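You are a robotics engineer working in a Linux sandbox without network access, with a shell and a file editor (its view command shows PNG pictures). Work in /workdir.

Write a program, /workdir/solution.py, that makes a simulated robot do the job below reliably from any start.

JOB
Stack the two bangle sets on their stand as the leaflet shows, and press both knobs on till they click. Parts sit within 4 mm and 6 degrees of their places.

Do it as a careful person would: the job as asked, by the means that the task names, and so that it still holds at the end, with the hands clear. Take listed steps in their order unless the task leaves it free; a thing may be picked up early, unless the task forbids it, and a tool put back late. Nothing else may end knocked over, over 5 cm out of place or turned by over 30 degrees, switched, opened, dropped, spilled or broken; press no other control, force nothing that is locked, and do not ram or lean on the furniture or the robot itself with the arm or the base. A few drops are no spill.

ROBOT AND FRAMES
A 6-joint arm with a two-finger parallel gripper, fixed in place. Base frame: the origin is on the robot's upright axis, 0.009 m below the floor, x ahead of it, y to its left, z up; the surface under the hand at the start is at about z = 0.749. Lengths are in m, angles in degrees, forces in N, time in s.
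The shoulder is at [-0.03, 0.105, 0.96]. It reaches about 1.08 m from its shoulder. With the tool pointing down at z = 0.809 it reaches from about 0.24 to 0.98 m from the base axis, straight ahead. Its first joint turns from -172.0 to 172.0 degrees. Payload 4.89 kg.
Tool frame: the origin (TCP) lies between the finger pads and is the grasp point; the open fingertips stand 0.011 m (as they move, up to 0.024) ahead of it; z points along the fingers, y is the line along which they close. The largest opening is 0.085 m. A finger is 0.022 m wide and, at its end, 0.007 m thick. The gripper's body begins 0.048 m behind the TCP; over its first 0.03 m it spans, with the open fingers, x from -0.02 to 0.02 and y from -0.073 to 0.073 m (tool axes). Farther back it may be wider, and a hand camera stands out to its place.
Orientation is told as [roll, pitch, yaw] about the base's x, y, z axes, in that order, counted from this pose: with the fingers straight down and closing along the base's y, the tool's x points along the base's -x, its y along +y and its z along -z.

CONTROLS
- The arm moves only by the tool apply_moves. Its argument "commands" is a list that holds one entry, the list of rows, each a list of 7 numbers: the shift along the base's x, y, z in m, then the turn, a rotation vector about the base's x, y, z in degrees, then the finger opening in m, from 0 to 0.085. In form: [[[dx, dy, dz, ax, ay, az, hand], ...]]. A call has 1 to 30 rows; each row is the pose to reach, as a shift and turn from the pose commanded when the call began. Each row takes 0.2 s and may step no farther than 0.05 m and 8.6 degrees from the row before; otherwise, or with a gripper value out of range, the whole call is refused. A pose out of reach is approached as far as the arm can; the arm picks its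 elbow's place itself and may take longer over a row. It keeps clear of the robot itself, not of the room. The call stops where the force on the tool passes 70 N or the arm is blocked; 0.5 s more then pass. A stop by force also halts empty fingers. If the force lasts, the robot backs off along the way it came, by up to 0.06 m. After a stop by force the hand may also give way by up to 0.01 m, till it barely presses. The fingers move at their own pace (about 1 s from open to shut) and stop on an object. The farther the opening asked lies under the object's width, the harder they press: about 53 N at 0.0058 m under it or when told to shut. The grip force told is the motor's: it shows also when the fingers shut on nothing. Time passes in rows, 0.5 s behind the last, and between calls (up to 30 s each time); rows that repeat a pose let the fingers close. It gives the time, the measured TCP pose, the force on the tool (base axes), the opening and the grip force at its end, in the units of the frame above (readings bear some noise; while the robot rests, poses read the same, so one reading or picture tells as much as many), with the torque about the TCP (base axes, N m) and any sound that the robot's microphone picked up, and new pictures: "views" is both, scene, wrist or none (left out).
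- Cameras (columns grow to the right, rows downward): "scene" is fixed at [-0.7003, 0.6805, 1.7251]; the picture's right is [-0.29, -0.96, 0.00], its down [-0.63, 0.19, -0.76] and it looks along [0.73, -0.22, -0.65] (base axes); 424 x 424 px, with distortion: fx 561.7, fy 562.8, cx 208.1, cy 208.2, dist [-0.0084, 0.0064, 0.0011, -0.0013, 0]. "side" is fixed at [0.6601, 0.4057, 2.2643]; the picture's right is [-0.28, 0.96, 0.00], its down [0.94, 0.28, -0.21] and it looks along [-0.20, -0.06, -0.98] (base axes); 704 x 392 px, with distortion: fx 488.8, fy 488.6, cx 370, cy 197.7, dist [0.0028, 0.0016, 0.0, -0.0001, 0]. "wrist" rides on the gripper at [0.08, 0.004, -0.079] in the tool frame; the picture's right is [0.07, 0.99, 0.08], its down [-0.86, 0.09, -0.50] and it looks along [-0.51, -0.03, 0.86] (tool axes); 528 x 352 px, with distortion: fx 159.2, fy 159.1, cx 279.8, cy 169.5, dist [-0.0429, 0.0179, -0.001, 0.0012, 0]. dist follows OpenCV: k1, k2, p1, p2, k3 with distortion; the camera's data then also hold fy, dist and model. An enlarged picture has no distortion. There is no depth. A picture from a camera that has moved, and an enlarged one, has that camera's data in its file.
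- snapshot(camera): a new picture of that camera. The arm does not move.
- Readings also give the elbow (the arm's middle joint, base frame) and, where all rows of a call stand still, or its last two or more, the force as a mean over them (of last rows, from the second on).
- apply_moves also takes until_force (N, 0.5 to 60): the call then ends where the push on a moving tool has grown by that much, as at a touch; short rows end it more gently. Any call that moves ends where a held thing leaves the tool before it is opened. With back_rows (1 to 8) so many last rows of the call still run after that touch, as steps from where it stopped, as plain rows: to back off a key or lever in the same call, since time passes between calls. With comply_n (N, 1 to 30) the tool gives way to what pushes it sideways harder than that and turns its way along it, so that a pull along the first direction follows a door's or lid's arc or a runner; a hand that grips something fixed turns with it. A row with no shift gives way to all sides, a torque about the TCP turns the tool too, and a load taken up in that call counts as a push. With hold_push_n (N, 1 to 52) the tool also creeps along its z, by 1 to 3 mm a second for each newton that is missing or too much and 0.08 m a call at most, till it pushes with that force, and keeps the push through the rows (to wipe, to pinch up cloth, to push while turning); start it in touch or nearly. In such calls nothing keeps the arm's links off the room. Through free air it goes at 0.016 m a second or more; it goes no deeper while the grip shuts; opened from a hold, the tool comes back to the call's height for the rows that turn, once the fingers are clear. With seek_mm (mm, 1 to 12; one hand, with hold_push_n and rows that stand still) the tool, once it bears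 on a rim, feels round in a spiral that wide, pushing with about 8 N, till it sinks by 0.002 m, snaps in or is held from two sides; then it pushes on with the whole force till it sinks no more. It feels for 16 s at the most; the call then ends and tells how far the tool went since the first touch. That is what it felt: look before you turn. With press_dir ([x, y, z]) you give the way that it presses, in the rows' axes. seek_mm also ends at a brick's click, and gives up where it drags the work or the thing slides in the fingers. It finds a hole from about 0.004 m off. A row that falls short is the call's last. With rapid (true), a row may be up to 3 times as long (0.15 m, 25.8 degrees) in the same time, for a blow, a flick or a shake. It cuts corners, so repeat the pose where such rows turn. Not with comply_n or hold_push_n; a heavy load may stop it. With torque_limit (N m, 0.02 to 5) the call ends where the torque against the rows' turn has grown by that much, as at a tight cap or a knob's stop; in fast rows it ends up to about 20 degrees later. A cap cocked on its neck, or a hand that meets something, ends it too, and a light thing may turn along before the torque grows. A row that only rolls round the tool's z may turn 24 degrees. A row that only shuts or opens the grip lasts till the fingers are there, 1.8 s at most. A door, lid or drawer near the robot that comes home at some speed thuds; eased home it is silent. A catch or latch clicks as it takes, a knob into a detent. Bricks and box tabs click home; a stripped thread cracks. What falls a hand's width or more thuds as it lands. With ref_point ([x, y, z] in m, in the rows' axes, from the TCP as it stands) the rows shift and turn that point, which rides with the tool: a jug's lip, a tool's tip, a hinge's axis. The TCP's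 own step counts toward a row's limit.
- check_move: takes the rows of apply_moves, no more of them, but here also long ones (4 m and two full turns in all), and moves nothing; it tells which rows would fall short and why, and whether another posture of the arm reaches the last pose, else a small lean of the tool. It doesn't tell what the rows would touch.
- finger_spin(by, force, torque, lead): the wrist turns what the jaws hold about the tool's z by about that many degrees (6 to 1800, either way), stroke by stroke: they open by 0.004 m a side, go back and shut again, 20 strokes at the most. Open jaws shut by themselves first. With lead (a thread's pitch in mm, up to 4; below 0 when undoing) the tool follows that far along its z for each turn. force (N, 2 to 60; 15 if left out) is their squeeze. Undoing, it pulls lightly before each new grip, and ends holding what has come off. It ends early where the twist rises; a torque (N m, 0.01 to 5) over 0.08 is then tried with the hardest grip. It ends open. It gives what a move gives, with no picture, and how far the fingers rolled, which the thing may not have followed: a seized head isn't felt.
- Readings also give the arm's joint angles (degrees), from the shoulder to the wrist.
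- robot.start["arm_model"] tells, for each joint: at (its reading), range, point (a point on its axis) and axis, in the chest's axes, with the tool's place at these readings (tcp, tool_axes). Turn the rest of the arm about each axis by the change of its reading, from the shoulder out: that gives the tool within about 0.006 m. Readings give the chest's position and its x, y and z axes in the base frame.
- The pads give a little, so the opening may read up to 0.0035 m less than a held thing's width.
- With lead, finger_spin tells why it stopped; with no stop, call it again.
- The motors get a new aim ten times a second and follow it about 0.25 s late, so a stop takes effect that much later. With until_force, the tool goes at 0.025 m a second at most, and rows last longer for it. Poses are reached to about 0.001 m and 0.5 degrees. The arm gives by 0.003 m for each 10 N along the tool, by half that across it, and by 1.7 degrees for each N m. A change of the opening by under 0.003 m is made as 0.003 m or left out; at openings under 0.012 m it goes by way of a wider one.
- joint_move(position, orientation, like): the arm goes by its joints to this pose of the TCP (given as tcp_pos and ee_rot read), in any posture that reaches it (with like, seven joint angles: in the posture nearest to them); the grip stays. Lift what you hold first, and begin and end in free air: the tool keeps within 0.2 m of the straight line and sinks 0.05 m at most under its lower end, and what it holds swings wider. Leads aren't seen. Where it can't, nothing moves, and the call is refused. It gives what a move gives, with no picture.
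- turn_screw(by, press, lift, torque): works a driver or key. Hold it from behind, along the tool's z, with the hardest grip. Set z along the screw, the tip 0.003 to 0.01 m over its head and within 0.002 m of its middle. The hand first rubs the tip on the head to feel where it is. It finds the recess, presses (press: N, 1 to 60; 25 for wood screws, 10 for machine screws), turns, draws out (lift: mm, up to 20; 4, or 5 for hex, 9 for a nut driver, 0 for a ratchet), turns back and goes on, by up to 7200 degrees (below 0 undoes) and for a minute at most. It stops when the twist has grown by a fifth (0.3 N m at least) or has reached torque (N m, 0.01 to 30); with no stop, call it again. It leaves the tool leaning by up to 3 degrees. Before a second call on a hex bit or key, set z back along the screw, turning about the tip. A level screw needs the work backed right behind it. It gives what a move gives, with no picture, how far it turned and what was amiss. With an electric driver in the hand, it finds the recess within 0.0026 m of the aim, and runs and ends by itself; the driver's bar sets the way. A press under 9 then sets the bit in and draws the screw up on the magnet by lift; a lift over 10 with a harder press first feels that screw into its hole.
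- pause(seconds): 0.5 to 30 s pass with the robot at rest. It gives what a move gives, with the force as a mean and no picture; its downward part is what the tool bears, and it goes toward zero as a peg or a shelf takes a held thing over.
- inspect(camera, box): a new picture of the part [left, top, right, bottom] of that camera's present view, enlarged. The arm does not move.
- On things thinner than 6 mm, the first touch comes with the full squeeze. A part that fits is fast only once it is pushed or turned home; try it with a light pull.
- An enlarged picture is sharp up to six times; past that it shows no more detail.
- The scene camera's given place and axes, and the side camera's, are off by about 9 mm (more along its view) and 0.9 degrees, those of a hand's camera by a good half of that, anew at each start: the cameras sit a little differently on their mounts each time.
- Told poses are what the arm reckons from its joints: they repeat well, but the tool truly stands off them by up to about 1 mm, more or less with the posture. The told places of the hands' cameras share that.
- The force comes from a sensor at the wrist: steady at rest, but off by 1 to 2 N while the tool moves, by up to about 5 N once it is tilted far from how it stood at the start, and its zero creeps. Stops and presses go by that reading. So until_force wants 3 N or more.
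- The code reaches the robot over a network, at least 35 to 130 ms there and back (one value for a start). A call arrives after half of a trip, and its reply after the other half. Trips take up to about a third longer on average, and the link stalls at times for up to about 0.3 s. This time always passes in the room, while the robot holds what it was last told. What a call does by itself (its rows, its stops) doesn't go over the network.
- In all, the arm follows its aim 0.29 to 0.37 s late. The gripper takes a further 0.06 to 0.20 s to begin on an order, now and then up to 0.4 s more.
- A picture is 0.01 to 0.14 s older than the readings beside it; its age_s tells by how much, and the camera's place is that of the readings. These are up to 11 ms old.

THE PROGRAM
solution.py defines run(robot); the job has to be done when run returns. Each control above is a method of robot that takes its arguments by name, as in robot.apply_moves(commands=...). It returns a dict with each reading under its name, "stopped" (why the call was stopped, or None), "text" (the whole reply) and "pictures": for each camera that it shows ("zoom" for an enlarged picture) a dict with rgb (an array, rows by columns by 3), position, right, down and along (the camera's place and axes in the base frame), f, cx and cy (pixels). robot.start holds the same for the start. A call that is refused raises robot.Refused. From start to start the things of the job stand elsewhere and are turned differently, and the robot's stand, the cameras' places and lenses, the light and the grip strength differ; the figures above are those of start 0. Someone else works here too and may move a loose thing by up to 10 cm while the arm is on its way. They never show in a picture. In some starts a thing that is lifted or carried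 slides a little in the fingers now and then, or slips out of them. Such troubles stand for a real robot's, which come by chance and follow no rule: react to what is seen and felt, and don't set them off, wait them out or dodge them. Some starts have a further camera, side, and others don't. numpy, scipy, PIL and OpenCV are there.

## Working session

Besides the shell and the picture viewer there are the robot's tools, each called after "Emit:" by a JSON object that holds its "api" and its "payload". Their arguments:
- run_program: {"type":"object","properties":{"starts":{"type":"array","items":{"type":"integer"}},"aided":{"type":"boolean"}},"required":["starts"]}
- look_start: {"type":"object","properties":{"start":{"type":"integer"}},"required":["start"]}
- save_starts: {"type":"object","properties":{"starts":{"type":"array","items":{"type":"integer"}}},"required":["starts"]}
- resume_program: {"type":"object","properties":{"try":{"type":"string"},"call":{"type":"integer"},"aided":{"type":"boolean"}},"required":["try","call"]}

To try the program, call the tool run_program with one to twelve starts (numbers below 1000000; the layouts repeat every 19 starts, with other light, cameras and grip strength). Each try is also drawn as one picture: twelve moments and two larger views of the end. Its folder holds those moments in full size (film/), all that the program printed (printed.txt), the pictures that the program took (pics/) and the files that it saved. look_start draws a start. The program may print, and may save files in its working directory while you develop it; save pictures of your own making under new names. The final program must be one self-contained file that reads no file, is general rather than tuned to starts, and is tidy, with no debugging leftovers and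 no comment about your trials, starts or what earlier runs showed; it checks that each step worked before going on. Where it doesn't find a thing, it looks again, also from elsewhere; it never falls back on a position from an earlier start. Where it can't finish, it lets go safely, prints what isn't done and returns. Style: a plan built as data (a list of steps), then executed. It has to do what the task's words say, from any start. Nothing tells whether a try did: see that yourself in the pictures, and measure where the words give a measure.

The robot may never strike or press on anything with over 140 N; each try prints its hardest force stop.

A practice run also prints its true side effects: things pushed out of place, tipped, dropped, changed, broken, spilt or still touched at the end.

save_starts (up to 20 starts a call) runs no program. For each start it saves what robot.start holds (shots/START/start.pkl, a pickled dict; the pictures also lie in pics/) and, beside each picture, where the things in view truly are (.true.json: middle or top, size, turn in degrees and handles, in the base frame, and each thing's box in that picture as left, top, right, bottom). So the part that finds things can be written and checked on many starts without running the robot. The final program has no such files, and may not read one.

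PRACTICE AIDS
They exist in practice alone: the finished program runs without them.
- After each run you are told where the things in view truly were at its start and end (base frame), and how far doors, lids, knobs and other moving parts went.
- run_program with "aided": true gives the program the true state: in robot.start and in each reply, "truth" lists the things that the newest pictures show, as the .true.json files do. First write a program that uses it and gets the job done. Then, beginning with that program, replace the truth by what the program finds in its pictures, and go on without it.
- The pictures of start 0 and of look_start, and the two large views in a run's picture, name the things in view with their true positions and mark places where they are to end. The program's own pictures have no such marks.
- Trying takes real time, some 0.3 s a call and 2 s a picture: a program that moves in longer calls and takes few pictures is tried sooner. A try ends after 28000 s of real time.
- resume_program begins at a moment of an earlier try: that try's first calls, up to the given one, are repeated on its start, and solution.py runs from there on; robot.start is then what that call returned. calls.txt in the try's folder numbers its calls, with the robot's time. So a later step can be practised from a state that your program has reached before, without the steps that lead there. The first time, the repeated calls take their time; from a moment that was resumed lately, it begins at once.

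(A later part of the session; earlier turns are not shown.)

```bash
cd /workdir; cat src/70_job.py src/80_hands.py src/90_plan.py
```

```text
# ---------------------------------------------------------------- knowing the table, and moving over it

OVERHEAD = 0.375            # height over the table at which the hand clears everything
OVER_STAND = 0.18           # and at which it clears the stand
ENOUGH_ROOM = 0.02

# Rows of survey views: (radius, lean, azimuths from where the scene camera looks).
SURVEYS = [
    [(0.45, 5, (-45, -15, 15, 45)), (0.60, -2, (54, 18, -18, -54)), (0.72, -12, (-50, -25, 0, 25, 50))],
    [(0.70, -8, (65, 38, 12, -12, -38, -65)), (0.55, 0, (-70, -35, 0, 35, 70)), (0.40, 8, (60, 30, 0, -30, -60))],
]
# Views of the pins that calibrate the camera: (turn, lean, distance).
CALIBRATION_VIEWS = [(0, 0, 0.36), (0, 0, 0.2), (0, -15, 0.22), (0, 20, 0.2), (70, 0, 0.24), (140, 0, 0.2)]


class Workplace:
    """What is known about the table, and how the hand gets about over it."""

    def __init__(self, robot):
        self.arm = Arm(robot)
        self.linkage = self.arm.linkage
        self.camera = Camera(self.arm)
        scene = View(robot.start["pictures"].get("scene") or robot.snapshot(camera="scene")["pictures"]["scene"],
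                     np.zeros(6))
        self.work_azimuth = self.linkage.azimuth(scene.on_plane(scene.middle, ROUGH_TABLE_Z))
        self.stand = self.palette = self.clutter = None
        self.views, self.parts, self.layers = [], [], []
        self.surveys_done = 0

    @property
    def table_z(self):
        return self.stand.table_z if self.stand else ROUGH_TABLE_Z

    def gap(self, points, part=None, post=None):
        """Distance from each point to anything on the table but this part and this post."""
        tops = [other.top for other in self.parts if other is not part]
        return np.min([self.clutter.gap(points), self.stand.gap(points, post),
                       gap_to_cylinders(points, tops, PART_RADIUS * self.stand.scale)], 0)

    def room(self, pose, opening=WIDE_OPEN, load=False, **spared):
        """The least gap that the robot, with its load, leaves in this pose."""
        if not self.clutter:
            return ENOUGH_ROOM
        middles, radii = self.linkage.balls(pose, opening, self.camera.on_tool.eye)
        if load:
            rim = pose.position + 0.026 * pose.axes[:, 2] + [heading(turn) * 0.024 for turn in range(0, 360, 45)]
            middles, radii = np.r_[middles, rim], np.r_[radii, np.full(len(rim), 0.012)]
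        over_table = np.where(radii > 0.02, middles[:, 2] - self.table_z, 1.0)    # fingers may come near it
        return float(np.min(np.minimum(self.gap(middles, **spared), over_table) - radii))

    def first_usable(self, poses, room=ENOUGH_ROOM):
        return next((pose for pose in poses if self.linkage.reaches(pose) and self.room(pose) >= room), None)

    def crossing(self, start, goal, z):
        """Poses along an arc round the robot, at one height."""
        ends = np.array([[self.linkage.azimuth(pose.position), apart(pose.position, self.linkage.hub),
                          pose.yaw, pose.lean] for pose in (start, goal)])
        swing, outward, turn, lean = ends[1] - ends[0]
        length = np.hypot(np.radians(swing) * ends[:, 1].max(), outward)
        count = int(max(length / 0.039, np.hypot(turn, lean) / 7.7)) + 2
        return [self.linkage.drawn_in(Pose(self.linkage.polar(azimuth, radius, z), yaw, lean))
                for azimuth, radius, yaw, lean in np.linspace(*ends, count)]

    def travel(self, goal):
        """Up, across at the lowest height that clears everything, and down."""
        start, load = self.arm.pose, self.arm.opening == 0
        lowest = max(start.position[2], goal.position[2])
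        for z in [*np.arange(lowest, self.table_z + OVERHEAD, 0.02), max(lowest, self.table_z + OVERHEAD)]:
            path = self.crossing(start, goal, z)
            gaps = [self.room(pose, load=load) for pose in path]
            if min(gaps) >= min(ENOUGH_ROOM, gaps[0] - 0.002, gaps[-1] - 0.002):
                break
        self.arm.move(*path, goal)

    def yaws_at(self, point):
        """The turns of the hand that its wrist may allow over this point."""
        swing = self.linkage.azimuth(point) - np.degrees(np.arcsin(
            min(self.linkage.aside[5] / apart(point, self.linkage.hub), 1)))
        return swing + np.arange(-180, 181, 10)

    def choose(self, options, **what):
        """The best of these options, each a list of poses: roomy, upright and near to hand."""
        best, least = None, np.inf
        yaw = self.arm.pose.yaw
        for effort, poses in sorted(((abs(poses[0].yaw - yaw) / 180 + abs(poses[0].lean) / 10
                                      + 3 * (poses[0].lean != 0), poses) for poses in options),
                                    key=lambda option: option[0]):
            if effort < least and all(map(self.linkage.reaches, poses)):
                room = min(self.room(pose, **what) for pose in poses)
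                cost = effort + 10 * (1 - min(room / ENOUGH_ROOM, 1)) ** 2
                if cost < least and room > -0.02:
                    best, least = poses, cost
        trace("choose", cost=least, lean=best and best[0].lean)
        if best is None:
            raise Trouble("no pose with room for the arm")
        return best

    def view_from_above(self, point, side=0, slant=0):
        """Goes to where the camera sees the table round this point, and takes the picture."""
        outward = self.linkage.azimuth(point)
        poses = [self.camera.aimed_at(point, outward + side + turn, lean - slant, distance) for distance, turn, lean
                 in product((0.36, 0.44), (0, -25, 25, -50, 50), (0, -12, 12, -24))]
        overhead = self.camera.aimed_at(point, outward, -12, 0.44).at_height(self.table_z + OVERHEAD)
        self.travel(self.first_usable(poses) or self.linkage.drawn_in(overhead))
        return self.camera.look(point, 0.16)

    def survey(self):
        """Takes pictures of the whole table from overhead, each time from other places."""
        self.views = []
        for radius, lean, turns in SURVEYS[self.surveys_done % len(SURVEYS)]:
            for azimuth in np.clip(self.work_azimuth + np.array(turns), -112, 112):
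                self.travel(Pose(self.linkage.polar(azimuth, radius, self.table_z + OVERHEAD), azimuth, lean))
                self.views.append(self.camera.look_wide())
        self.surveys_done += 1

    def map_table(self):
        self.palette = Palette(self.views, self.stand)
        self.parts = find_parts(self.views, self.stand, self.palette)
        self.clutter = Clutter(self.views, self.palette, self.stand, self.parts, self.linkage.hub)

    def find_stand(self):
        self.stand = self.clutter = None
        self.survey()
        pairs = [post_pair(find_pins(view, ROUGH_TABLE_Z + POST_TOP, 1.0), 1.0, 0.2) for view in self.views]
        pairs = [pair for pair in pairs if pair is not None]
        if not pairs:
            raise Trouble("the stand was not seen")
        best = max(pairs, key=lambda pair: sum(apart(pair.mean(0), other.mean(0)) < 0.03 for other in pairs))
        self.stand = Stand(best, 1.0)
        self.map_table()
        self.calibrate()
        self.map_table()
        trace("stand", place=self)

    def calibrate(self):
        """Measures the camera's mount, the stand and the table's height from views of the pins."""
        stand, mount, views = self.stand, self.camera.mount, []
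        outward = self.linkage.azimuth(stand.middle)
        side = stand.yaw + 90 + 180 * round((outward - stand.yaw - 90) / 180)
        way = 1 if side < outward - 15 else -1
        for turn, lean, distance in CALIBRATION_VIEWS:
            pose = self.first_usable(
                self.camera.aimed_at(stand.middle, side + sign * turn, lean + tip, distance + more)
                for more, tip, sign in product((0.01, 0.05, 0.1, 0.16), (0, -10, 10, -20), (way, -way)))
            if pose:
                self.travel(pose)
                views.append(self.camera.look(stand.middle, 0.09))
        middles, scale = stand.pins + UP * 0.005, stand.scale
        for _ in range(2):
            pairs = [post_pair(find_pins(view, middles[0, 2] - 0.005 * scale, scale), scale, 0.25) for view in views]
            sightings = [(view, view.project(like_order(pair, middles) + UP * 0.005 * scale))
                         for view, pair in zip(views, pairs) if pair is not None]
            if len(sightings) < 4:
                raise Trouble("the stand's pins were not seen often enough")
            middles, errors = solve_mount(sightings, mount, middles)
            scale = apart(*middles) / POST_SPACING
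        trace("cal", errors=errors)
        if errors.max() > 0.0015:
            mount[:] = 0
            raise Trouble("the views of the stand disagree")
        self.stand = Stand(middles - UP * 0.005 * scale, scale)

    def read_leaflet(self):
        """Reads the bangles' colours, from the bottom up, till two views agree on them."""
        leaflet, readings = find_leaflet(self.views, self.table_z), []
        if leaflet is None:
            self.survey()
            raise Trouble("the leaflet was not seen")
        middle = leaflet.points([560, 370])
        for lean, distance, turn in product((-32, -24, -42), (0.37, 0.44), (0, 14, -14)):
            pose = self.camera.aimed_at(middle, leaflet.yaw + 90 + turn, lean, distance)
            if self.first_usable([pose]):
                self.travel(pose)
                view = self.camera.look(middle, 0.17)
                seen = find_leaflet([view], self.table_z)
                layers = seen.layers(view) if seen else [None]
                if all(layers) and layers in readings:
                    self.layers = layers
                    return
                trace("leaflet", layers=layers)
                readings.append(layers)
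        self.survey()
        raise Trouble("the leaflet could not be read")

    def find_stand_again(self):
        """Finds the stand near its last place, by the pins or the knobs on its posts."""
        stand = self.stand
        for shift in (0, 0.08, -0.08):
            view = self.view_from_above(stand.middle + heading(stand.yaw + 90) * shift)
            knobs = [identify(view, spot, stand.scale, self.palette.white)[0]
                     for spot in round_things(view, stand.middle[2], stand.scale)]
            tops = (find_pins(view, stand.middle[2], stand.scale)
                    + [knob.foot for knob in knobs if knob and knob.kind == "knob"])
            pair = post_pair(tops, stand.scale, 0.04)
            if pair is not None:
                stand.pins = like_order(pair, stand.pins)
                return
        raise Trouble("the stand was not found again")

    def search(self, kind, point):
        """Looks from three sides for a part that has gone missing near this point."""
        point, stand = at_height(point, self.table_z), self.stand
        views = [self.view_from_above(point, side, 8) for side in (-105, -15, 75)]
        known = [part for part in self.parts if part.kind == kind]
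        seen = find_parts(views, stand, self.palette)
        fallen = find_fallen(views, kind, point, stand, self.palette, known)
        if fallen and not self.lies_flat(fallen):
            seen = [fallen] + [part for part in seen if part.kind != kind or apart(part.foot, fallen.foot) > 0.04]
        self.parts = seen + [part for part in self.parts if not any(
            other.kind == part.kind and other is not fallen and apart(part.foot, other.foot) < 0.03 for other in seen)]

    def lies_flat(self, part):
        return part.tilt < 5 and part.foot[2] < self.table_z + 0.004

    def look_again(self, part):
        """Brings a part up to date from where the hand is; None if it is no longer there."""
        view = self.camera.look(part.foot, 0.055)
        if self.lies_flat(part):
            seen = [other for other in find_parts([view], self.stand, self.palette)
                    if other.kind == part.kind and apart(other.foot, part.foot) < 0.012]
        else:
            xy, matched = fit_outline([view], lambda p: replace(part, foot=at_height(p, part.foot[2])),
                                      part.foot[:2], [0.003, 0.003])
            trace("again", d=xy - part.foot[:2], matched=matched, body=part)
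            seen = [replace(part, foot=at_height(xy, part.foot[2]))] if matched > 0.4 else []
        self.parts = [other for other in self.parts if other is not part] + seen
        return seen[0] if seen else None

    def nearest_loose(self, kind):
        """The loose part of this kind to take next: one that lies askew, else the nearest."""
        if not any(part.kind == kind for part in self.parts):
            self.survey()
            self.map_table()
        parts = [part for part in self.parts if part.kind == kind]
        if not parts:
            raise Trouble("no such part was seen on the table")
        return min(parts, key=lambda part: (self.lies_flat(part), apart(part.foot, self.stand.middle)))

    def rise(self, height):
        """Lifts the hand to at least this height over the table."""
        if self.arm.pose.position[2] < self.table_z + height - 0.002:
            self.arm.move(self.linkage.drawn_in(self.arm.pose.at_height(self.table_z + height)))


# ---------------------------------------------------------------- handling the parts

HEAD_WIDTH = 0.025          # of a knob, where it is held
GRASP_LEANS = (0, 12, -12, 20, -20, 27, -27, 34, 42)
LEAN_RANGE = (-28, 45)      # beyond this the camera or the wrist comes too low

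# A part in the fingers: its foot in tool axes, and its tilt about the closing line.
Hold = namedtuple("Hold", "kind x y z tilt")


def off_level(hold):
    """The tilt of a held part that leaning the hand can't take out."""
    return abs(hold.tilt + np.clip(-hold.tilt, *LEAN_RANGE))


class Assembler:
    """Takes parts from the table and puts them on the stand."""

    def __init__(self, workplace):
        self.place = workplace
        self.arm, self.camera = workplace.arm, workplace.camera
        self.hold = None
        self.tries_with_hold = 0
        self.lost_at = None
        self.seat_in_doubt = False
        self.sizes_seen = []
        self.clicked = set()

    @property
    def stand(self):
        return self.place.stand

    def width(self, kind):
        return (HEAD_WIDTH if kind == "knob" else 2 * PART_RADIUS) * self.stand.scale

    def held_part(self, hold, pose):
        axis = -Pose(pose.position, pose.yaw, pose.lean + hold.tilt).axes[:, 2]
        return Body(hold.kind, pose.position + pose.axes @ hold[1:4], self.stand.scale, axis)

    def carrying_to(self, spot, yaw):
        """The pose that brings the held part down on this spot, as level as the hand can lean."""
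        pose = Pose(spot, yaw, np.clip(-self.hold.tilt, *LEAN_RANGE))
        part = self.held_part(self.hold, pose)
        return pose.shifted(spot - at_height(part.foot, part.span[0]))

    def grasp_pose(self, part, yaw, lean):
        """The pose in which the fingertips close on a bangle's wall or a knob's head."""
        height, overlap = (0.026, 0.013) if part.kind == "knob" else (part.shape.height / 2, 0.005)
        pose, slant = Pose(part.foot + part.axis * height * part.scale, yaw, lean), np.radians(abs(lean))
        headroom = pose.position[2] - part.span[0] - 0.003
        corner = 0.006 * np.clip(lean / 25, -1, 1) * (headroom < 0.008)
        overlap = min(overlap, (headroom - (0.011 - abs(corner)) * np.sin(slant)) / np.cos(slant))
        return pose.shifted(pose.axes @ [corner, 0, overlap - finger_reach(self.width(part.kind))])

    def hold_from(self, part, pose):
        """How the part will lie in the fingers when it is gripped in this pose."""
        x, _, z = (part.foot - pose.position) @ pose.axes
        tilt = np.degrees(np.arctan2(part.axis @ heading(pose.yaw), part.axis[2]))
        return Hold(part.kind, x, 0.0, z, tilt - pose.lean)

    def choose_grasp(self, part, opening):
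        """A grasp square to the part's axis, after which the part can be set nearly level."""
        place = self.place
        yaws = place.yaws_at(part.foot)
        if part.tilt > 5:
            yaws = yaws + wrap(bearing(part.axis) - yaws[0]) % 10
            yaws = [yaw for yaw in yaws if abs(part.axis @ heading(yaw + 90)) < 0.13]
        grasps = [self.grasp_pose(part, yaw, lean) for lean in GRASP_LEANS for yaw in yaws]
        grasps = [pose for pose in grasps if off_level(self.hold_from(part, pose)) < 58]
        post = next((post for post in (0, 1) if apart(part.foot, self.stand.pins[post]) < 0.03), None)
        return place.choose([[pose, pose.shifted(UP * 0.06)] for pose in grasps],
                            opening=opening, part=part, post=post)[0]

    def pick(self, kind):
        """Grips a loose part, looking at it twice on the way down."""
        place, arm = self.place, self.arm
        part = place.nearest_loose(kind)
        opening, spot = min(self.width(kind) + 0.018, WIDE_OPEN), part.foot
        grasp = self.choose_grasp(part, opening)
        arm.opening = WIDE_OPEN
        high = max(place.table_z + OVER_STAND, grasp.position[2] + 0.06)
        place.travel(place.linkage.drawn_in(grasp.at_height(high)))
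        part = place.look_again(part)
        if part:
            arm.opening = max(opening, 0.065)
            arm.move(self.grasp_pose(part, grasp.yaw, grasp.lean).shifted(UP * 0.05))
            part = place.look_again(part)
        self.lost_at = spot
        if not part:
            raise Trouble("the part was no longer in its place")
        place.parts.remove(part)
        grasp = self.grasp_pose(part, grasp.yaw, grasp.lean)
        arm.opening = opening
        arm.settle(grasp.shifted(UP * 0.04))
        if arm.feel(grasp, 5) > 0.002 or abs(arm.grip(0) - self.width(kind)) > 0.004:
            arm.grip(opening)
            raise Trouble("the part was not gripped")
        self.hold, self.lost_at, self.tries_with_hold = self.hold_from(part, arm.pose), None, 0

    def measure_hold(self, view):
        """Sees how the part lies in the fingers: still as it was, or slid and tilted."""
        pose, hold, half = self.arm.pose, self.hold, self.width(self.hold.kind) / 2
        size = np.median(self.sizes_seen or [1.0])

        def behind_fingers(eye, points):
            sight_lines = points + np.linspace(0, 0.6, 13)[:, None, None] * (eye - points)
            x, y, z = np.moveaxis((sight_lines - pose.position) @ pose.axes, 2, 0)
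            return np.any((abs(x) < 0.013) & (abs(y) > half - 0.001) & (z < finger_reach(2 * half) + 0.002), 0)

        def part(x, y, z, tilt, size):
            return replace(self.held_part(Hold(hold.kind, x, y, z, tilt), pose),
                           scale=self.stand.scale * size, hidden=behind_fingers)

        (x, y, size_seen), matched = fit_outline([view], lambda p: part(*p[:2], hold.z, hold.tilt, p[2]),
                                                 [hold.x, hold.y, size], [0.002, 0.002, 0.02])
        trace("hold", hold=hold, dx=x - hold.x, y=y, size=size_seen, matched=matched, body=part(x, y, hold.z, hold.tilt, size_seen))
        if matched > 0.8 and abs(x - hold.x) < 0.001 and abs(size_seen - size) < 0.018:
            self.hold = hold._replace(x=x, y=y)
            self.sizes_seen.append(size_seen)
            return
        fits = [fit_outline([view], lambda p: part(*p, size), np.add(hold[1:], [x, 0, z, tilt]),
                            [0.004, 0.001, 0.004, 10])
                for tilt, x, z in product((0, -15, 15), (0, -0.006, 0.006), (0, 0.006))]
        found, matched = max(fits, key=lambda fit: fit[1] - abs(fit[0][3] - hold.tilt) / 300)
        trace("slid", found=found, matched=matched, body=part(*found, size))
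        if matched < 0.6:
            raise Trouble("the part was not seen clearly in the fingers")
        self.hold = Hold(hold.kind, *found)

    def lowered(self, post, seat, yaw):
        """The pose that brings the held part to its seat, or as near as the pin lets the palm."""
        top = self.stand.pin_top(post)
        pose = self.carrying_to(at_height(top, seat.foot[2] + 0.001), yaw)
        return pose.at_height(max(pose.position[2], top[2] - PALM + 0.003))

    def line_up(self, post, seat):
        """Brings the held part over the post, by a picture that shows both it and the pin."""
        place, arm, stand = self.place, self.arm, self.stand
        above = stand.pin_top(post) + UP * 0.012
        beyond = 0.052 + 0.0004 * max(-self.hold.tilt, 0)
        sight, _, _ = place.choose(
            [[self.carrying_to(above + heading(yaw) * beyond, yaw), self.carrying_to(above, yaw),
              self.lowered(post, seat, yaw)] for yaw in place.yaws_at(above)],
            opening=self.width(seat.kind) + 0.012, post=post)
        place.travel(sight)
        view = self.camera.look(above + heading(sight.yaw) * beyond / 2, beyond + 0.012)
        pins = [pin for pin in find_pins(view, stand.middle[2], stand.scale) if apart(pin, above) < 0.006]
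        trace("pin", d=np.array([p - stand.pins[post] for p in pins]))
        if not pins:
            place.find_stand_again()
            raise Trouble("the stand was no longer in its place")
        stand.pins[post] = pins[0]
        self.measure_hold(view)
        arm.move(self.carrying_to(stand.pin_top(post) + UP * 0.012, sight.yaw))
        arm.settle(self.carrying_to(stand.pin_top(post) + UP * 0.004, sight.yaw))

    def let_go(self):
        self.arm.grip(self.width(self.hold.kind) + 0.012)
        self.hold = None
        self.place.rise(OVER_STAND)

    def set_down(self):
        """Puts the held part on the nearest free patch of the table."""
        place, arm = self.place, self.arm
        spots = place.clutter.free_spots[::5]
        spots = spots[(place.gap(spots) > 0.07) & (np.linalg.norm(spots - place.linkage.hub, axis=1) < 0.85)]
        for spot in sorted(spots, key=lambda spot: apart(spot, arm.pose.position))[:40]:
            poses = [self.carrying_to(spot, yaw) for yaw in place.yaws_at(spot)]
            pose = place.first_usable(sorted(poses, key=lambda pose: abs(pose.yaw - arm.pose.yaw)), 0.005)
            if pose:
                place.travel(pose.shifted(UP * 0.05))
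                arm.feel(pose.shifted(UP * -0.002), 4)
                self.lost_at = spot
                self.let_go()
                return
        raise Trouble("there is no free place to set the part down")

    def sits(self, seat):
        """Whether the camera, from over the post, sees this part in its seat."""
        view = self.camera.look(seat.foot, 0.05)
        if seat.kind == "knob":
            tint = deepest_tint(tones_round(view, seat, 19, [7], arc=90), self.place.palette.white, 1.0)
            trace("sits", tint=tint, body=seat)
            return tint[0] > 0.08
        band = tones_round(view, seat, 28.7, [seat.shape.height * 850], arc=55)
        trace("sits", tint=deepest_tint(band, self.place.palette.white, 1.0), body=seat)
        return colour_name(deepest_tint(band, self.place.palette.white, 1.0)) == seat.kind

    def go_over(self, post):
        top = at_height(self.stand.pins[post], self.place.table_z + OVER_STAND)
        self.arm.opening = WIDE_OPEN
        self.place.travel(*self.place.choose([[Pose(top, yaw)] for yaw in self.place.yaws_at(top)]))

    def add(self, kind, post):
        """Puts a part of this kind on the post and sees that it sits there."""
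        place, arm, stack = self.place, self.arm, self.stand.stacks[post]
        if self.seat_in_doubt:
            place.find_stand_again()
            self.go_over(post)
            self.seat_in_doubt = False
            if self.sits(self.stand.seat(kind, post, len(stack))):
                self.lost_at = None
                stack.append(kind)
                return
        if self.hold and self.tries_with_hold >= 2:
            self.set_down()
        if self.lost_at is not None:
            place.search(kind, self.lost_at)
            self.lost_at = None
        if not self.hold:
            self.pick(kind)
        if off_level(self.hold) > 2:
            self.set_down()
            raise Trouble("the part had to be set level first")
        self.tries_with_hold += 1
        seat = self.stand.seat(kind, post, len(stack))
        self.line_up(post, seat)
        down = self.lowered(post, seat, arm.pose.yaw)
        short = arm.feel(down, 5, 0.002 if kind == "knob" else 0.005)
        if kind == "knob" and 0.002 < short < 0.007:
            short = arm.feel(down, 12, 0.002)
        trace("down", short=short)
        if short > 0.003:
            raise Trouble("the part did not go down on its post")
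        self.let_go()
        if not self.sits(self.stand.seat(kind, post, len(stack))):
            self.seat_in_doubt, self.lost_at = True, seat.foot
            raise Trouble("the part is not in its seat")
        stack.append(kind)

    def press(self, post):
        """Presses on the knob with the shut fingertips, harder each time, till it clicks."""
        place, arm = self.place, self.arm
        if arm.clicks == len(self.clicked):
            top = self.stand.pins[post] + UP * (SHAPES["knob"].height * self.stand.scale + finger_reach(0))
            home, = place.choose([[Pose(top, yaw)] for yaw in place.yaws_at(top)], opening=0, post=post)
            place.travel(home.shifted(UP * 0.025))
            arm.grip(0)
            arm.settle(home.shifted(UP * 0.01))
            for force in (6, 14, 25, 40, 58):
                if arm.clicks == len(self.clicked):
                    arm.feel(home.shifted(UP * -(0.004 + 0.0004 * force)), force, 0.0015)
                    trace("press", force=force, short=arm.pose.position[2] - home.position[2], clicks=arm.clicks)
            arm.move(home.shifted(UP * 0.03))
            arm.opening = WIDE_OPEN
        if arm.clicks == len(self.clicked):
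            place.find_stand_again()
            raise Trouble("the knob did not click")
        self.clicked.add(post)

    def recover(self):
        """After a trouble: notes a part that has left the fingers, and lifts the hand clear."""
        arm = self.arm
        if self.hold and arm.grip(0) < self.width(self.hold.kind) - 0.008:
            came_from = (arm.set_out_from - arm.pose.position) * [1, 1, 0]
            self.hold = None
            self.lost_at = arm.pose.position + unit(came_from) * min(np.linalg.norm(came_from), 0.06)
            self.seat_in_doubt = apart(self.lost_at, self.stand.middle) < 0.15
        self.place.rise(OVER_STAND)
        if not self.hold:
            arm.opening = WIDE_OPEN

    def withdraw(self):
        """Leaves the hand empty and well clear of everything."""
        if self.hold:
            self.set_down()
        self.arm.opening = WIDE_OPEN
        self.place.rise(OVERHEAD)


# ---------------------------------------------------------------- the plan

Step = namedtuple("Step", "title action arguments", defaults=[()])
ATTEMPTS = 8


def opening_plan(place):
    return [Step("find and measure the stand", place.find_stand),
            Step("read the leaflet", place.read_leaflet)]


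def assembly_plan(hands, layers):
    """The leaflet's steps: each layer on both posts, then the knobs."""
    plan = [Step(f"put a {colour} bangle on post {post + 1} as layer {number}", hands.add, (colour, post))
            for number, colour in enumerate(layers, 1) for post in (0, 1)]
    for post in (0, 1):
        plan += [Step(f"set a knob on post {post + 1}", hands.add, ("knob", post)),
                 Step(f"press the knob on post {post + 1} till it clicks", hands.press, (post,))]
    return plan


def execute(plan, hands):
    """Does the steps in order, trying each again after a trouble; returns those left undone."""
    for number, step in enumerate(plan):
        for attempt in range(ATTEMPTS):
            try:
                if attempt:
                    hands.recover()
                step.action(*step.arguments)
                break
            except (Trouble, hands.arm.robot.Refused) as trouble:
                trace("TROUBLE", step=step.title, why=str(trouble))
                print(f"{step.title}: {trouble}")
        else:
            return [undone.title for undone in plan[number:]]
    return []


def run(robot):
    place = Workplace(robot)
    hands = Assembler(place)
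    undone = execute(opening_plan(place), hands)
    if undone:
        undone.append("stack the bangles and press the knobs on")
    else:
        undone = execute(assembly_plan(hands, place.layers), hands)
    undone += execute([Step("lift the hand", hands.recover), Step("clear the hand", hands.withdraw)], hands)
    print("Not done: " + "; ".join(undone) if undone else "Done: " + ", ".join(place.layers) + " and both knobs.")
```

```bash
cd /workdir; cat src/00_head.py src/10_parts.py src/20_view.py src/30_stand.py
```

```text
"""Stack two bangle sets on their stand as the leaflet shows, and press the knobs on.

The hand camera surveys the table, is calibrated on the stand's brass pins and reads the
leaflet.  The leaflet's layers become a list of steps; each step is done, checked, and
tried again if it did not work.  Lengths are in m and angles in degrees unless noted.
"""
from collections import namedtuple
from dataclasses import dataclass, field, replace
from functools import cached_property
from itertools import combinations, product

import cv2
import numpy as np
from scipy import ndimage
from scipy.optimize import least_squares
from scipy.spatial import cKDTree
from scipy.spatial.transform import Rotation

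UP = np.array([0.0, 0.0, 1.0])
ROUGH_TABLE_Z = 0.745       # only aims the first pictures; the height is then measured


class Trouble(Exception):
    """A step did not work out."""


def unit(v):
    return v / np.maximum(np.linalg.norm(v, axis=-1, keepdims=True), 1e-12)


def heading(degrees):
    a = np.radians(degrees)
    return np.array([np.cos(a), np.sin(a), 0.0])


def bearing(v):
    return np.degrees(np.arctan2(v[1], v[0]))


def wrap(degrees):
    return (degrees + 180.0) % 360.0 - 180.0


def at_height(point, z):
    return np.array([point[0], point[1], z])


def apart(a, b):
    """Distance between two points as seen from above."""
    return float(np.hypot(a[0] - b[0], a[1] - b[1]))


def frame_about(axis):
    """The least rotation that takes the vertical to this axis."""
    hinge = np.cross(UP, axis) + [1e-12, 0.0, 0.0]
    return Rotation.from_rotvec(unit(hinge) * np.arccos(np.clip(axis[2], -1, 1))).as_matrix()


# ---------------------------------------------------------------- the parts

# Each part is a solid of revolution.  Profiles are (radius, height) in mm at scale 1:
# `solids` are convex pieces, `bore` is the hole.  The scale is measured on the stand.
Shape = namedtuple("Shape", "solids bore height")
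WIDE_BANGLE = Shape([[(28.8, 0.3), (29.5, 1.6), (29.5, 14.4), (28.8, 15.7)]],
                    [(26.0, 0.6), (26.0, 14.8), (26.6, 15.8)], 0.016)
SLIM_BANGLE = Shape([[(28.2, 0.3), (29.0, 2.5), (29.5, 6.5), (29.0, 10.5), (28.2, 12.7)]],
                    [(26.0, 0.6), (26.0, 12.4)], 0.013)
SHAPES = {
    "gold": WIDE_BANGLE, "green": SLIM_BANGLE, "red": SLIM_BANGLE,
    "blue": SLIM_BANGLE, "purple": SLIM_BANGLE,
    "knob": Shape([[(28.3, 0.0), (28.45, 5.0)],
                   [(8.0, 15.0), (12.5, 22.0), (12.5, 30.0), (7.0, 35.0)]], [], 0.035),
    "pin": Shape([[(4.0, 0.0), (4.0, 8.5), (3.0, 10.0)]], [], 0.010),
}
PART_RADIUS = 0.0295
POST_SPACING = 0.110
POST_RADIUS = 0.024
POST_TOP = 0.100
PLATE_TOP = 0.024
PLATE_HALF = (0.110, 0.055)


@dataclass(eq=False)
class Body:
    """A part in space: `foot` is the middle of its underside."""
    kind: str
    foot: np.ndarray
    scale: float
    axis: np.ndarray = field(default_factory=UP.copy)
    hidden: object = None       # optional test (eye, points) -> which of them can't be seen

    @property
    def shape(self):
        return SHAPES[self.kind]

    @property
    def height(self):
        return self.shape.height * self.scale

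    @property
    def tilt(self):
        return float(np.degrees(np.arccos(np.clip(self.axis[2], -1, 1))))

    @cached_property
    def span(self):
        """The heights of its lowest and its highest point."""
        radius, z = self.circles.T
        middles, dips = self.foot[2] + z * self.axis[2], radius * np.hypot(*self.axis[:2])
        return np.min(middles - dips), np.max(middles + dips)

    @property
    def top(self):
        return at_height(self.foot, self.span[1])

    @cached_property
    def frame(self):
        return frame_about(self.axis)

    @cached_property
    def circles(self):
        return np.array(sum(self.shape.solids, []) + self.shape.bore) * self.scale / 1000

    def points(self, marks, turn=0.0):
        """Places of marks, given as (circle numbers, angles in radians)."""
        radius, z = self.circles[marks[0]].T
        local = np.c_[radius * np.cos(marks[1] + turn), radius * np.sin(marks[1] + turn), z]
        return self.foot + local @ self.frame.T

    def outline(self, view, count=56):
        """Marks along the silhouette of each piece and of the bore, as this view sees them."""
        eye = (view.eye - self.foot) @ self.frame
        eye[2] = np.copysign(max(abs(eye[2]), 2 * self.height), eye[2])
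        angles = np.arange(count) * 2 * np.pi / count
        outward = np.c_[np.cos(angles), np.sin(angles)]
        swell = eye[2] / (eye[2] - self.circles[:, 1])
        centres, radii = np.outer(1 - swell, eye[:2]), self.circles[:, 0] * swell
        extent = outward @ centres.T + radii

        def within(rim):
            """Whether each mark on this rim lies inside each of the circles, as seen."""
            spots = centres[rim] + outward * radii[rim, None]
            return np.linalg.norm(spots[:, None] - centres, axis=2) <= radii + 1e-4

        numbers, turns, first = [], [], 0
        bore = len(self.circles) - len(self.shape.bore)
        for solid in self.shape.solids:
            own = np.arange(first, first + len(solid))
            rim = first + np.argmax(extent[:, own], 1)
            bare = ~np.delete(within(rim)[:, :bore], own, 1).any(1) | (first > 0 and eye[2] > 0)
            numbers.append(rim[bare])
            turns.append(angles[bare])
            first += len(solid)
        if self.shape.bore:
            rim = bore + np.argmin(extent[:, bore:], 1)
            through = within(rim)[:, bore:].all(1)
            numbers.append(rim[through])
            turns.append(angles[through])
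        marks = np.concatenate(numbers), np.concatenate(turns)
        points = self.points(marks)
        seen = view.shows(view.project(points), 2)
        if self.hidden:
            seen &= ~self.hidden(view.eye, points)
        return marks[0][seen], marks[1][seen]


# ---------------------------------------------------------------- pictures

TONES = np.array([[1 / 3, 1, 0], [1 / 3, -1, -1], [1 / 3, 0, 1]], np.float32)


class View:
    """An undistorted picture and its camera.

    `mount` is the error of the told camera pose (shift, rotation vector; camera axes).
    All hand camera views share one such array, so calibrating it corrects them all.
    """

    def __init__(self, picture, mount):
        self.rgb = np.asarray(picture["rgb"])
        self.f = picture["f"]
        self.middle = np.array([picture["cx"], picture["cy"]]) - 0.5
        u, _, vt = np.linalg.svd(np.array([picture[k] for k in ("right", "down", "along")]).T)
        self.told_axes = u @ vt
        self.told_eye = np.array(picture["position"], float)
        self.mount = mount

    @property
    def eye(self):
        return self.told_eye + self.told_axes @ self.mount[:3]

    @property
    def axes(self):
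        return self.told_axes @ cv2.Rodrigues(self.mount[3:])[0]

    @cached_property
    def colours(self):
        return cv2.GaussianBlur(self.rgb.astype(np.float32), (0, 0), 0.7) + 12

    @cached_property
    def tones(self):
        """Log brightness, redness and blueness of each pixel; shade alters only the first."""
        return np.log(self.colours) @ TONES

    def project(self, points):
        local = (np.asarray(points) - self.eye) @ self.axes
        return local[..., :2] / np.maximum(local[..., 2:], 1e-3) * self.f + self.middle

    def shows(self, pixels, margin=0):
        height, width = self.rgb.shape[:2]
        return np.all((pixels >= margin) & (pixels <= [width - 1 - margin, height - 1 - margin]), -1)

    def rays(self, pixels):
        flat = (np.asarray(pixels, float) - self.middle) / self.f
        return np.concatenate([flat, np.ones_like(flat[..., :1])], -1) @ self.axes.T

    def on_plane(self, pixels, z):
        rays = self.rays(pixels)
        return self.eye + rays * (z - self.eye[2]) / np.minimum(rays[..., 2:], -1e-3)

    def top_down(self, z, cell):
        """A grid of points on the level z, and the pixel at which each of them shows."""
        height, width = self.rgb.shape[:2]
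        corners = self.on_plane([[0, 0], [width, 0], [0, height], [width, height]], z)[:, :2]
        eye, span = self.eye[:2], 1.5 * abs(self.eye[2] - z)
        corners = np.clip(corners, eye - span, eye + span)
        xs, ys = (np.arange(a, b + 2 * cell, cell) for a, b in zip(corners.min(0), corners.max(0)))
        grid = np.stack(np.broadcast_arrays(xs[:, None], ys[None, :], z), -1)
        return grid, self.project(grid)


def sample(image, pixels):
    pixels = np.clip(pixels, -9, 9999).astype(np.float32)
    return cv2.remap(image, pixels[..., 0], pixels[..., 1], cv2.INTER_LINEAR,
                     borderMode=cv2.BORDER_REPLICATE)


def ring_mean(image, inner, outer):
    """Mean of the image over a ring (radii in pixels) round each pixel."""
    span = np.arange(-int(outer), int(outer) + 1)
    radius = np.hypot(span[:, None], span[None, :])
    kernel = ((radius >= inner) & (radius <= outer)).astype(np.float32)
    return cv2.filter2D(image, -1, kernel / kernel.sum(), borderType=cv2.BORDER_REPLICATE)


def peaks(score, spacing, least):
    """Indices of the local maxima over `least`, best first."""
    found = np.argwhere((score >= ndimage.maximum_filter(score, int(spacing))) & (score > least))
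    return sorted(map(tuple, found), key=lambda index: -score[index])


def edge_strength(view, pixels, normals, offsets):
    """How sharply the colour changes across an outline, at offsets along its normals."""
    along = pixels[:, None] + offsets[None, :, None] * normals[:, None]
    beside = (normals[:, ::-1] * [1, -1])[:, None]
    colours = sum(sample(view.colours, along + k * beside) for k in (-1.2, 0, 1.2))
    change = np.gradient(colours, offsets, axis=1) / ndimage.uniform_filter1d(colours, 49, axis=1)
    return np.linalg.norm(change @ TONES * [0.7, 1, 1], axis=2) * view.shows(along, 1)


def fit_outline(views, model, guess, spread):
    """Fit the parameters of model(parameters) -> Body to the edges in these views.

    Searches within `spread` of the guess, coarse to fine.  Returns the parameters and the
    share of the visible outline that then lies on an edge.
    """
    x, spread = np.array(guess, float), np.array(spread, float)
    trials = np.random.default_rng(0).uniform(-1, 1, (150 * len(x) ** 2, len(x)))
    trials[0] = 0

    def linearised():
        """For each view: outline pixels, their normals, and their shift for each parameter."""
        body, nudged = model(x), [model(x + d) for d in np.diag(spread * 0.01)]
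        for view in views:
            marks = body.outline(view)
            pixels = view.project(body.points(marks))
            tangent = unit(view.project(body.points(marks, 0.01)) - pixels)
            normals = tangent[:, ::-1] * [1, -1]
            shift = [np.sum((view.project(b.points(marks)) - pixels) * normals, 1) for b in nudged]
            if len(pixels):
                yield view, pixels, normals, np.array(shift).T * 100

    for share in (1.0, 0.45, 0.2, 0.1):
        score, widest = np.zeros(len(trials)), 0.0
        for view, pixels, normals, shift in linearised():
            moved = trials @ shift.T * share
            reach = min(np.abs(moved).max(), 150.0)
            widest = max(widest, reach)
            offsets = np.arange(-reach - 2, reach + 2.5, 0.5)
            edges = np.tanh(edge_strength(view, pixels, normals, offsets) / 0.08)
            edges = ndimage.maximum_filter1d(edges, 1 + 2 * int(reach * len(x) / 20), axis=1)
            index = np.clip(np.rint((moved - offsets[0]) * 2).astype(int), 0, len(offsets) - 1)
            score += edges[np.arange(len(pixels)), index].sum(1)
        x = x + trials[np.argmax(score)] * share * spread
        if widest < 5:
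            break

    offsets, matched = np.arange(-3, 3.1, 0.25), 0.0
    for _ in range(3):
        shifts, misses, weights = [], [], []
        for view, pixels, normals, shift in linearised():
            edges = edge_strength(view, pixels, normals, offsets)
            crest = edges >= ndimage.maximum_filter1d(edges, 7, axis=1)
            best = np.argmax(crest * edges / (1 + offsets ** 2), 1)
            shifts.append(shift)
            misses.append(offsets[best])
            weights.append(np.clip(edges[np.arange(len(best)), best] / 0.025 - 0.6, 0, 1))
        if not shifts:
            break
        shift, miss, weight = map(np.concatenate, (shifts, misses, weights))
        matched = float(np.sum(weight * (np.abs(miss) < 1.6)) / max(len(miss), 24))
        weight = weight / (1 + miss ** 2)
        normal = shift.T @ (shift * weight[:, None]) + np.eye(len(x))
        x = x + np.linalg.solve(normal, shift.T @ (weight * miss)) * spread
    return x, matched


# ---------------------------------------------------------------- the stand

def signed_gap(beyond):
    """Distance to a solid (below 0 inside), from how far points lie beyond each of its faces."""
    return np.linalg.norm(np.maximum(beyond, 0), axis=-1) + np.minimum(beyond.max(-1), 0)


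def gap_to_cylinders(points, tops, radius):
    """Distance from each point to the nearest of some upright cylinders, given by their tops."""
    offset = points[:, None] - np.reshape(tops, (-1, 3))
    beside = np.linalg.norm(offset[..., :2], axis=2) - radius
    return signed_gap(np.dstack([beside, offset[..., 2]])).min(1, initial=1.0)


@dataclass(eq=False)
class Stand:
    """The stand, placed by the feet of the pins on its posts, and the parts that it bears."""
    pins: np.ndarray
    scale: float
    stacks: tuple = field(default_factory=lambda: ([], []))

    @property
    def middle(self):
        return self.pins.mean(0)

    @property
    def yaw(self):
        return bearing(self.pins[1] - self.pins[0])

    @property
    def table_z(self):
        return self.middle[2] - POST_TOP * self.scale

    @property
    def plate_z(self):
        return self.table_z + PLATE_TOP * self.scale

    def pin_top(self, post):
        return self.pins[post] + UP * SHAPES["pin"].height * self.scale

    def seat(self, kind, post, layer):
        """The part as it is to sit on this post, over so many parts."""
        below = sum(SHAPES[other].height for other in self.stacks[post][:layer]) * self.scale
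        z = self.pins[post][2] if kind == "knob" else self.plate_z + below
        return Body(kind, at_height(self.pins[post], z), self.scale)

    def gap(self, points, spared=None):
        """Distance from each point to the stand, leaving out the post `spared`."""
        offset = points - at_height(self.middle, self.plate_z)
        local = np.abs(offset @ np.array([heading(self.yaw), heading(self.yaw + 90)]).T)
        gaps = [signed_gap(np.c_[local - np.multiply(PLATE_HALF, self.scale), offset[:, 2]])]
        for post in {0, 1} - {spared}:
            seats = [self.seat(kind, post, layer) for layer, kind in enumerate(self.stacks[post])]
            for tops, radius in ((self.pins[post], POST_RADIUS), (self.pin_top(post), 0.004),
                                 ([seat.top for seat in seats], PART_RADIUS)):
                gaps.append(gap_to_cylinders(points, tops, radius * self.scale))
        return np.min(gaps, 0)

    def hides(self, eye, points):
        """Which of these points the stand hides from the eye."""
        sight_lines = points + np.linspace(0.005, 0.15, 19)[:, None, None] * unit(eye - points)
        return (self.gap(sight_lines.reshape(-1, 3)) < 0).reshape(19, -1).any(0)


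def find_pins(view, post_top, scale):
    """Feet of the brass pins in a view: yellow dots in the middle of an even, paler disc."""
    cell = 0.001 * scale
    grid, pixels = view.top_down(post_top + 0.005 * scale, cell)
    tones = sample(view.tones, pixels)
    dot, disc = ring_mean(tones, 0, 3.5), ring_mean(tones, 10, 16)
    uneven = np.sqrt(np.maximum(ring_mean(tones ** 2, 10, 16) - disc ** 2, 0)) @ [0.5, 2, 2]
    score = (disc[..., 2] - dot[..., 2] - uneven) * (uneven < 0.3) * view.shows(pixels, 8)

    def pin(xy):
        return Body("pin", at_height(xy, post_top), scale)

    return [pin(fit_outline([view], pin, grid[index][:2], [0.0012, 0.0012])[0]).foot
            for index in peaks(score, 30, 0.1)[:4]]


def post_pair(points, scale, slack):
    """Two of these points that stand a post spacing apart (within `slack`), or None."""
    for a, b in combinations(points, 2):
        if abs(apart(a, b) / (POST_SPACING * scale) - 1) < slack:
            return np.array([a, b])
    return None


def like_order(pair, known):
    """The pair of points, ordered so that it runs the same way as the known pair."""
    return pair if np.dot(pair[1] - pair[0], known[1] - known[0]) > 0 else pair[::-1]


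def solve_mount(sightings, mount, middles):
    """Adjust `mount` so that all sightings (view, two pixels) agree on the pins' middles.

    Returns those middles and each sighting's remaining error.
    """
    expected = np.array([0.005, 0.005, 0.012, 0.009, 0.009, 0.009])

    def unpack(x):
        mount[:] = x[:6]
        return np.c_[x[6:10].reshape(2, 2), [x[10], x[10]]]

    def errors(x):
        pins = unpack(x)
        return np.array([(view.project(pins) - pixels).ravel() / view.f
                         * np.linalg.norm(pins.mean(0) - view.eye) for view, pixels in sightings])

    def residuals(x):
        return np.r_[errors(x).ravel() / 0.0002, 0.5 * x[:6] / expected]

    first = np.r_[mount, middles[:, :2].ravel(), middles[0, 2]]
    best = least_squares(residuals, first, x_scale=0.001, loss="soft_l1").x
    return unpack(best), np.abs(errors(best)).max(1)
```

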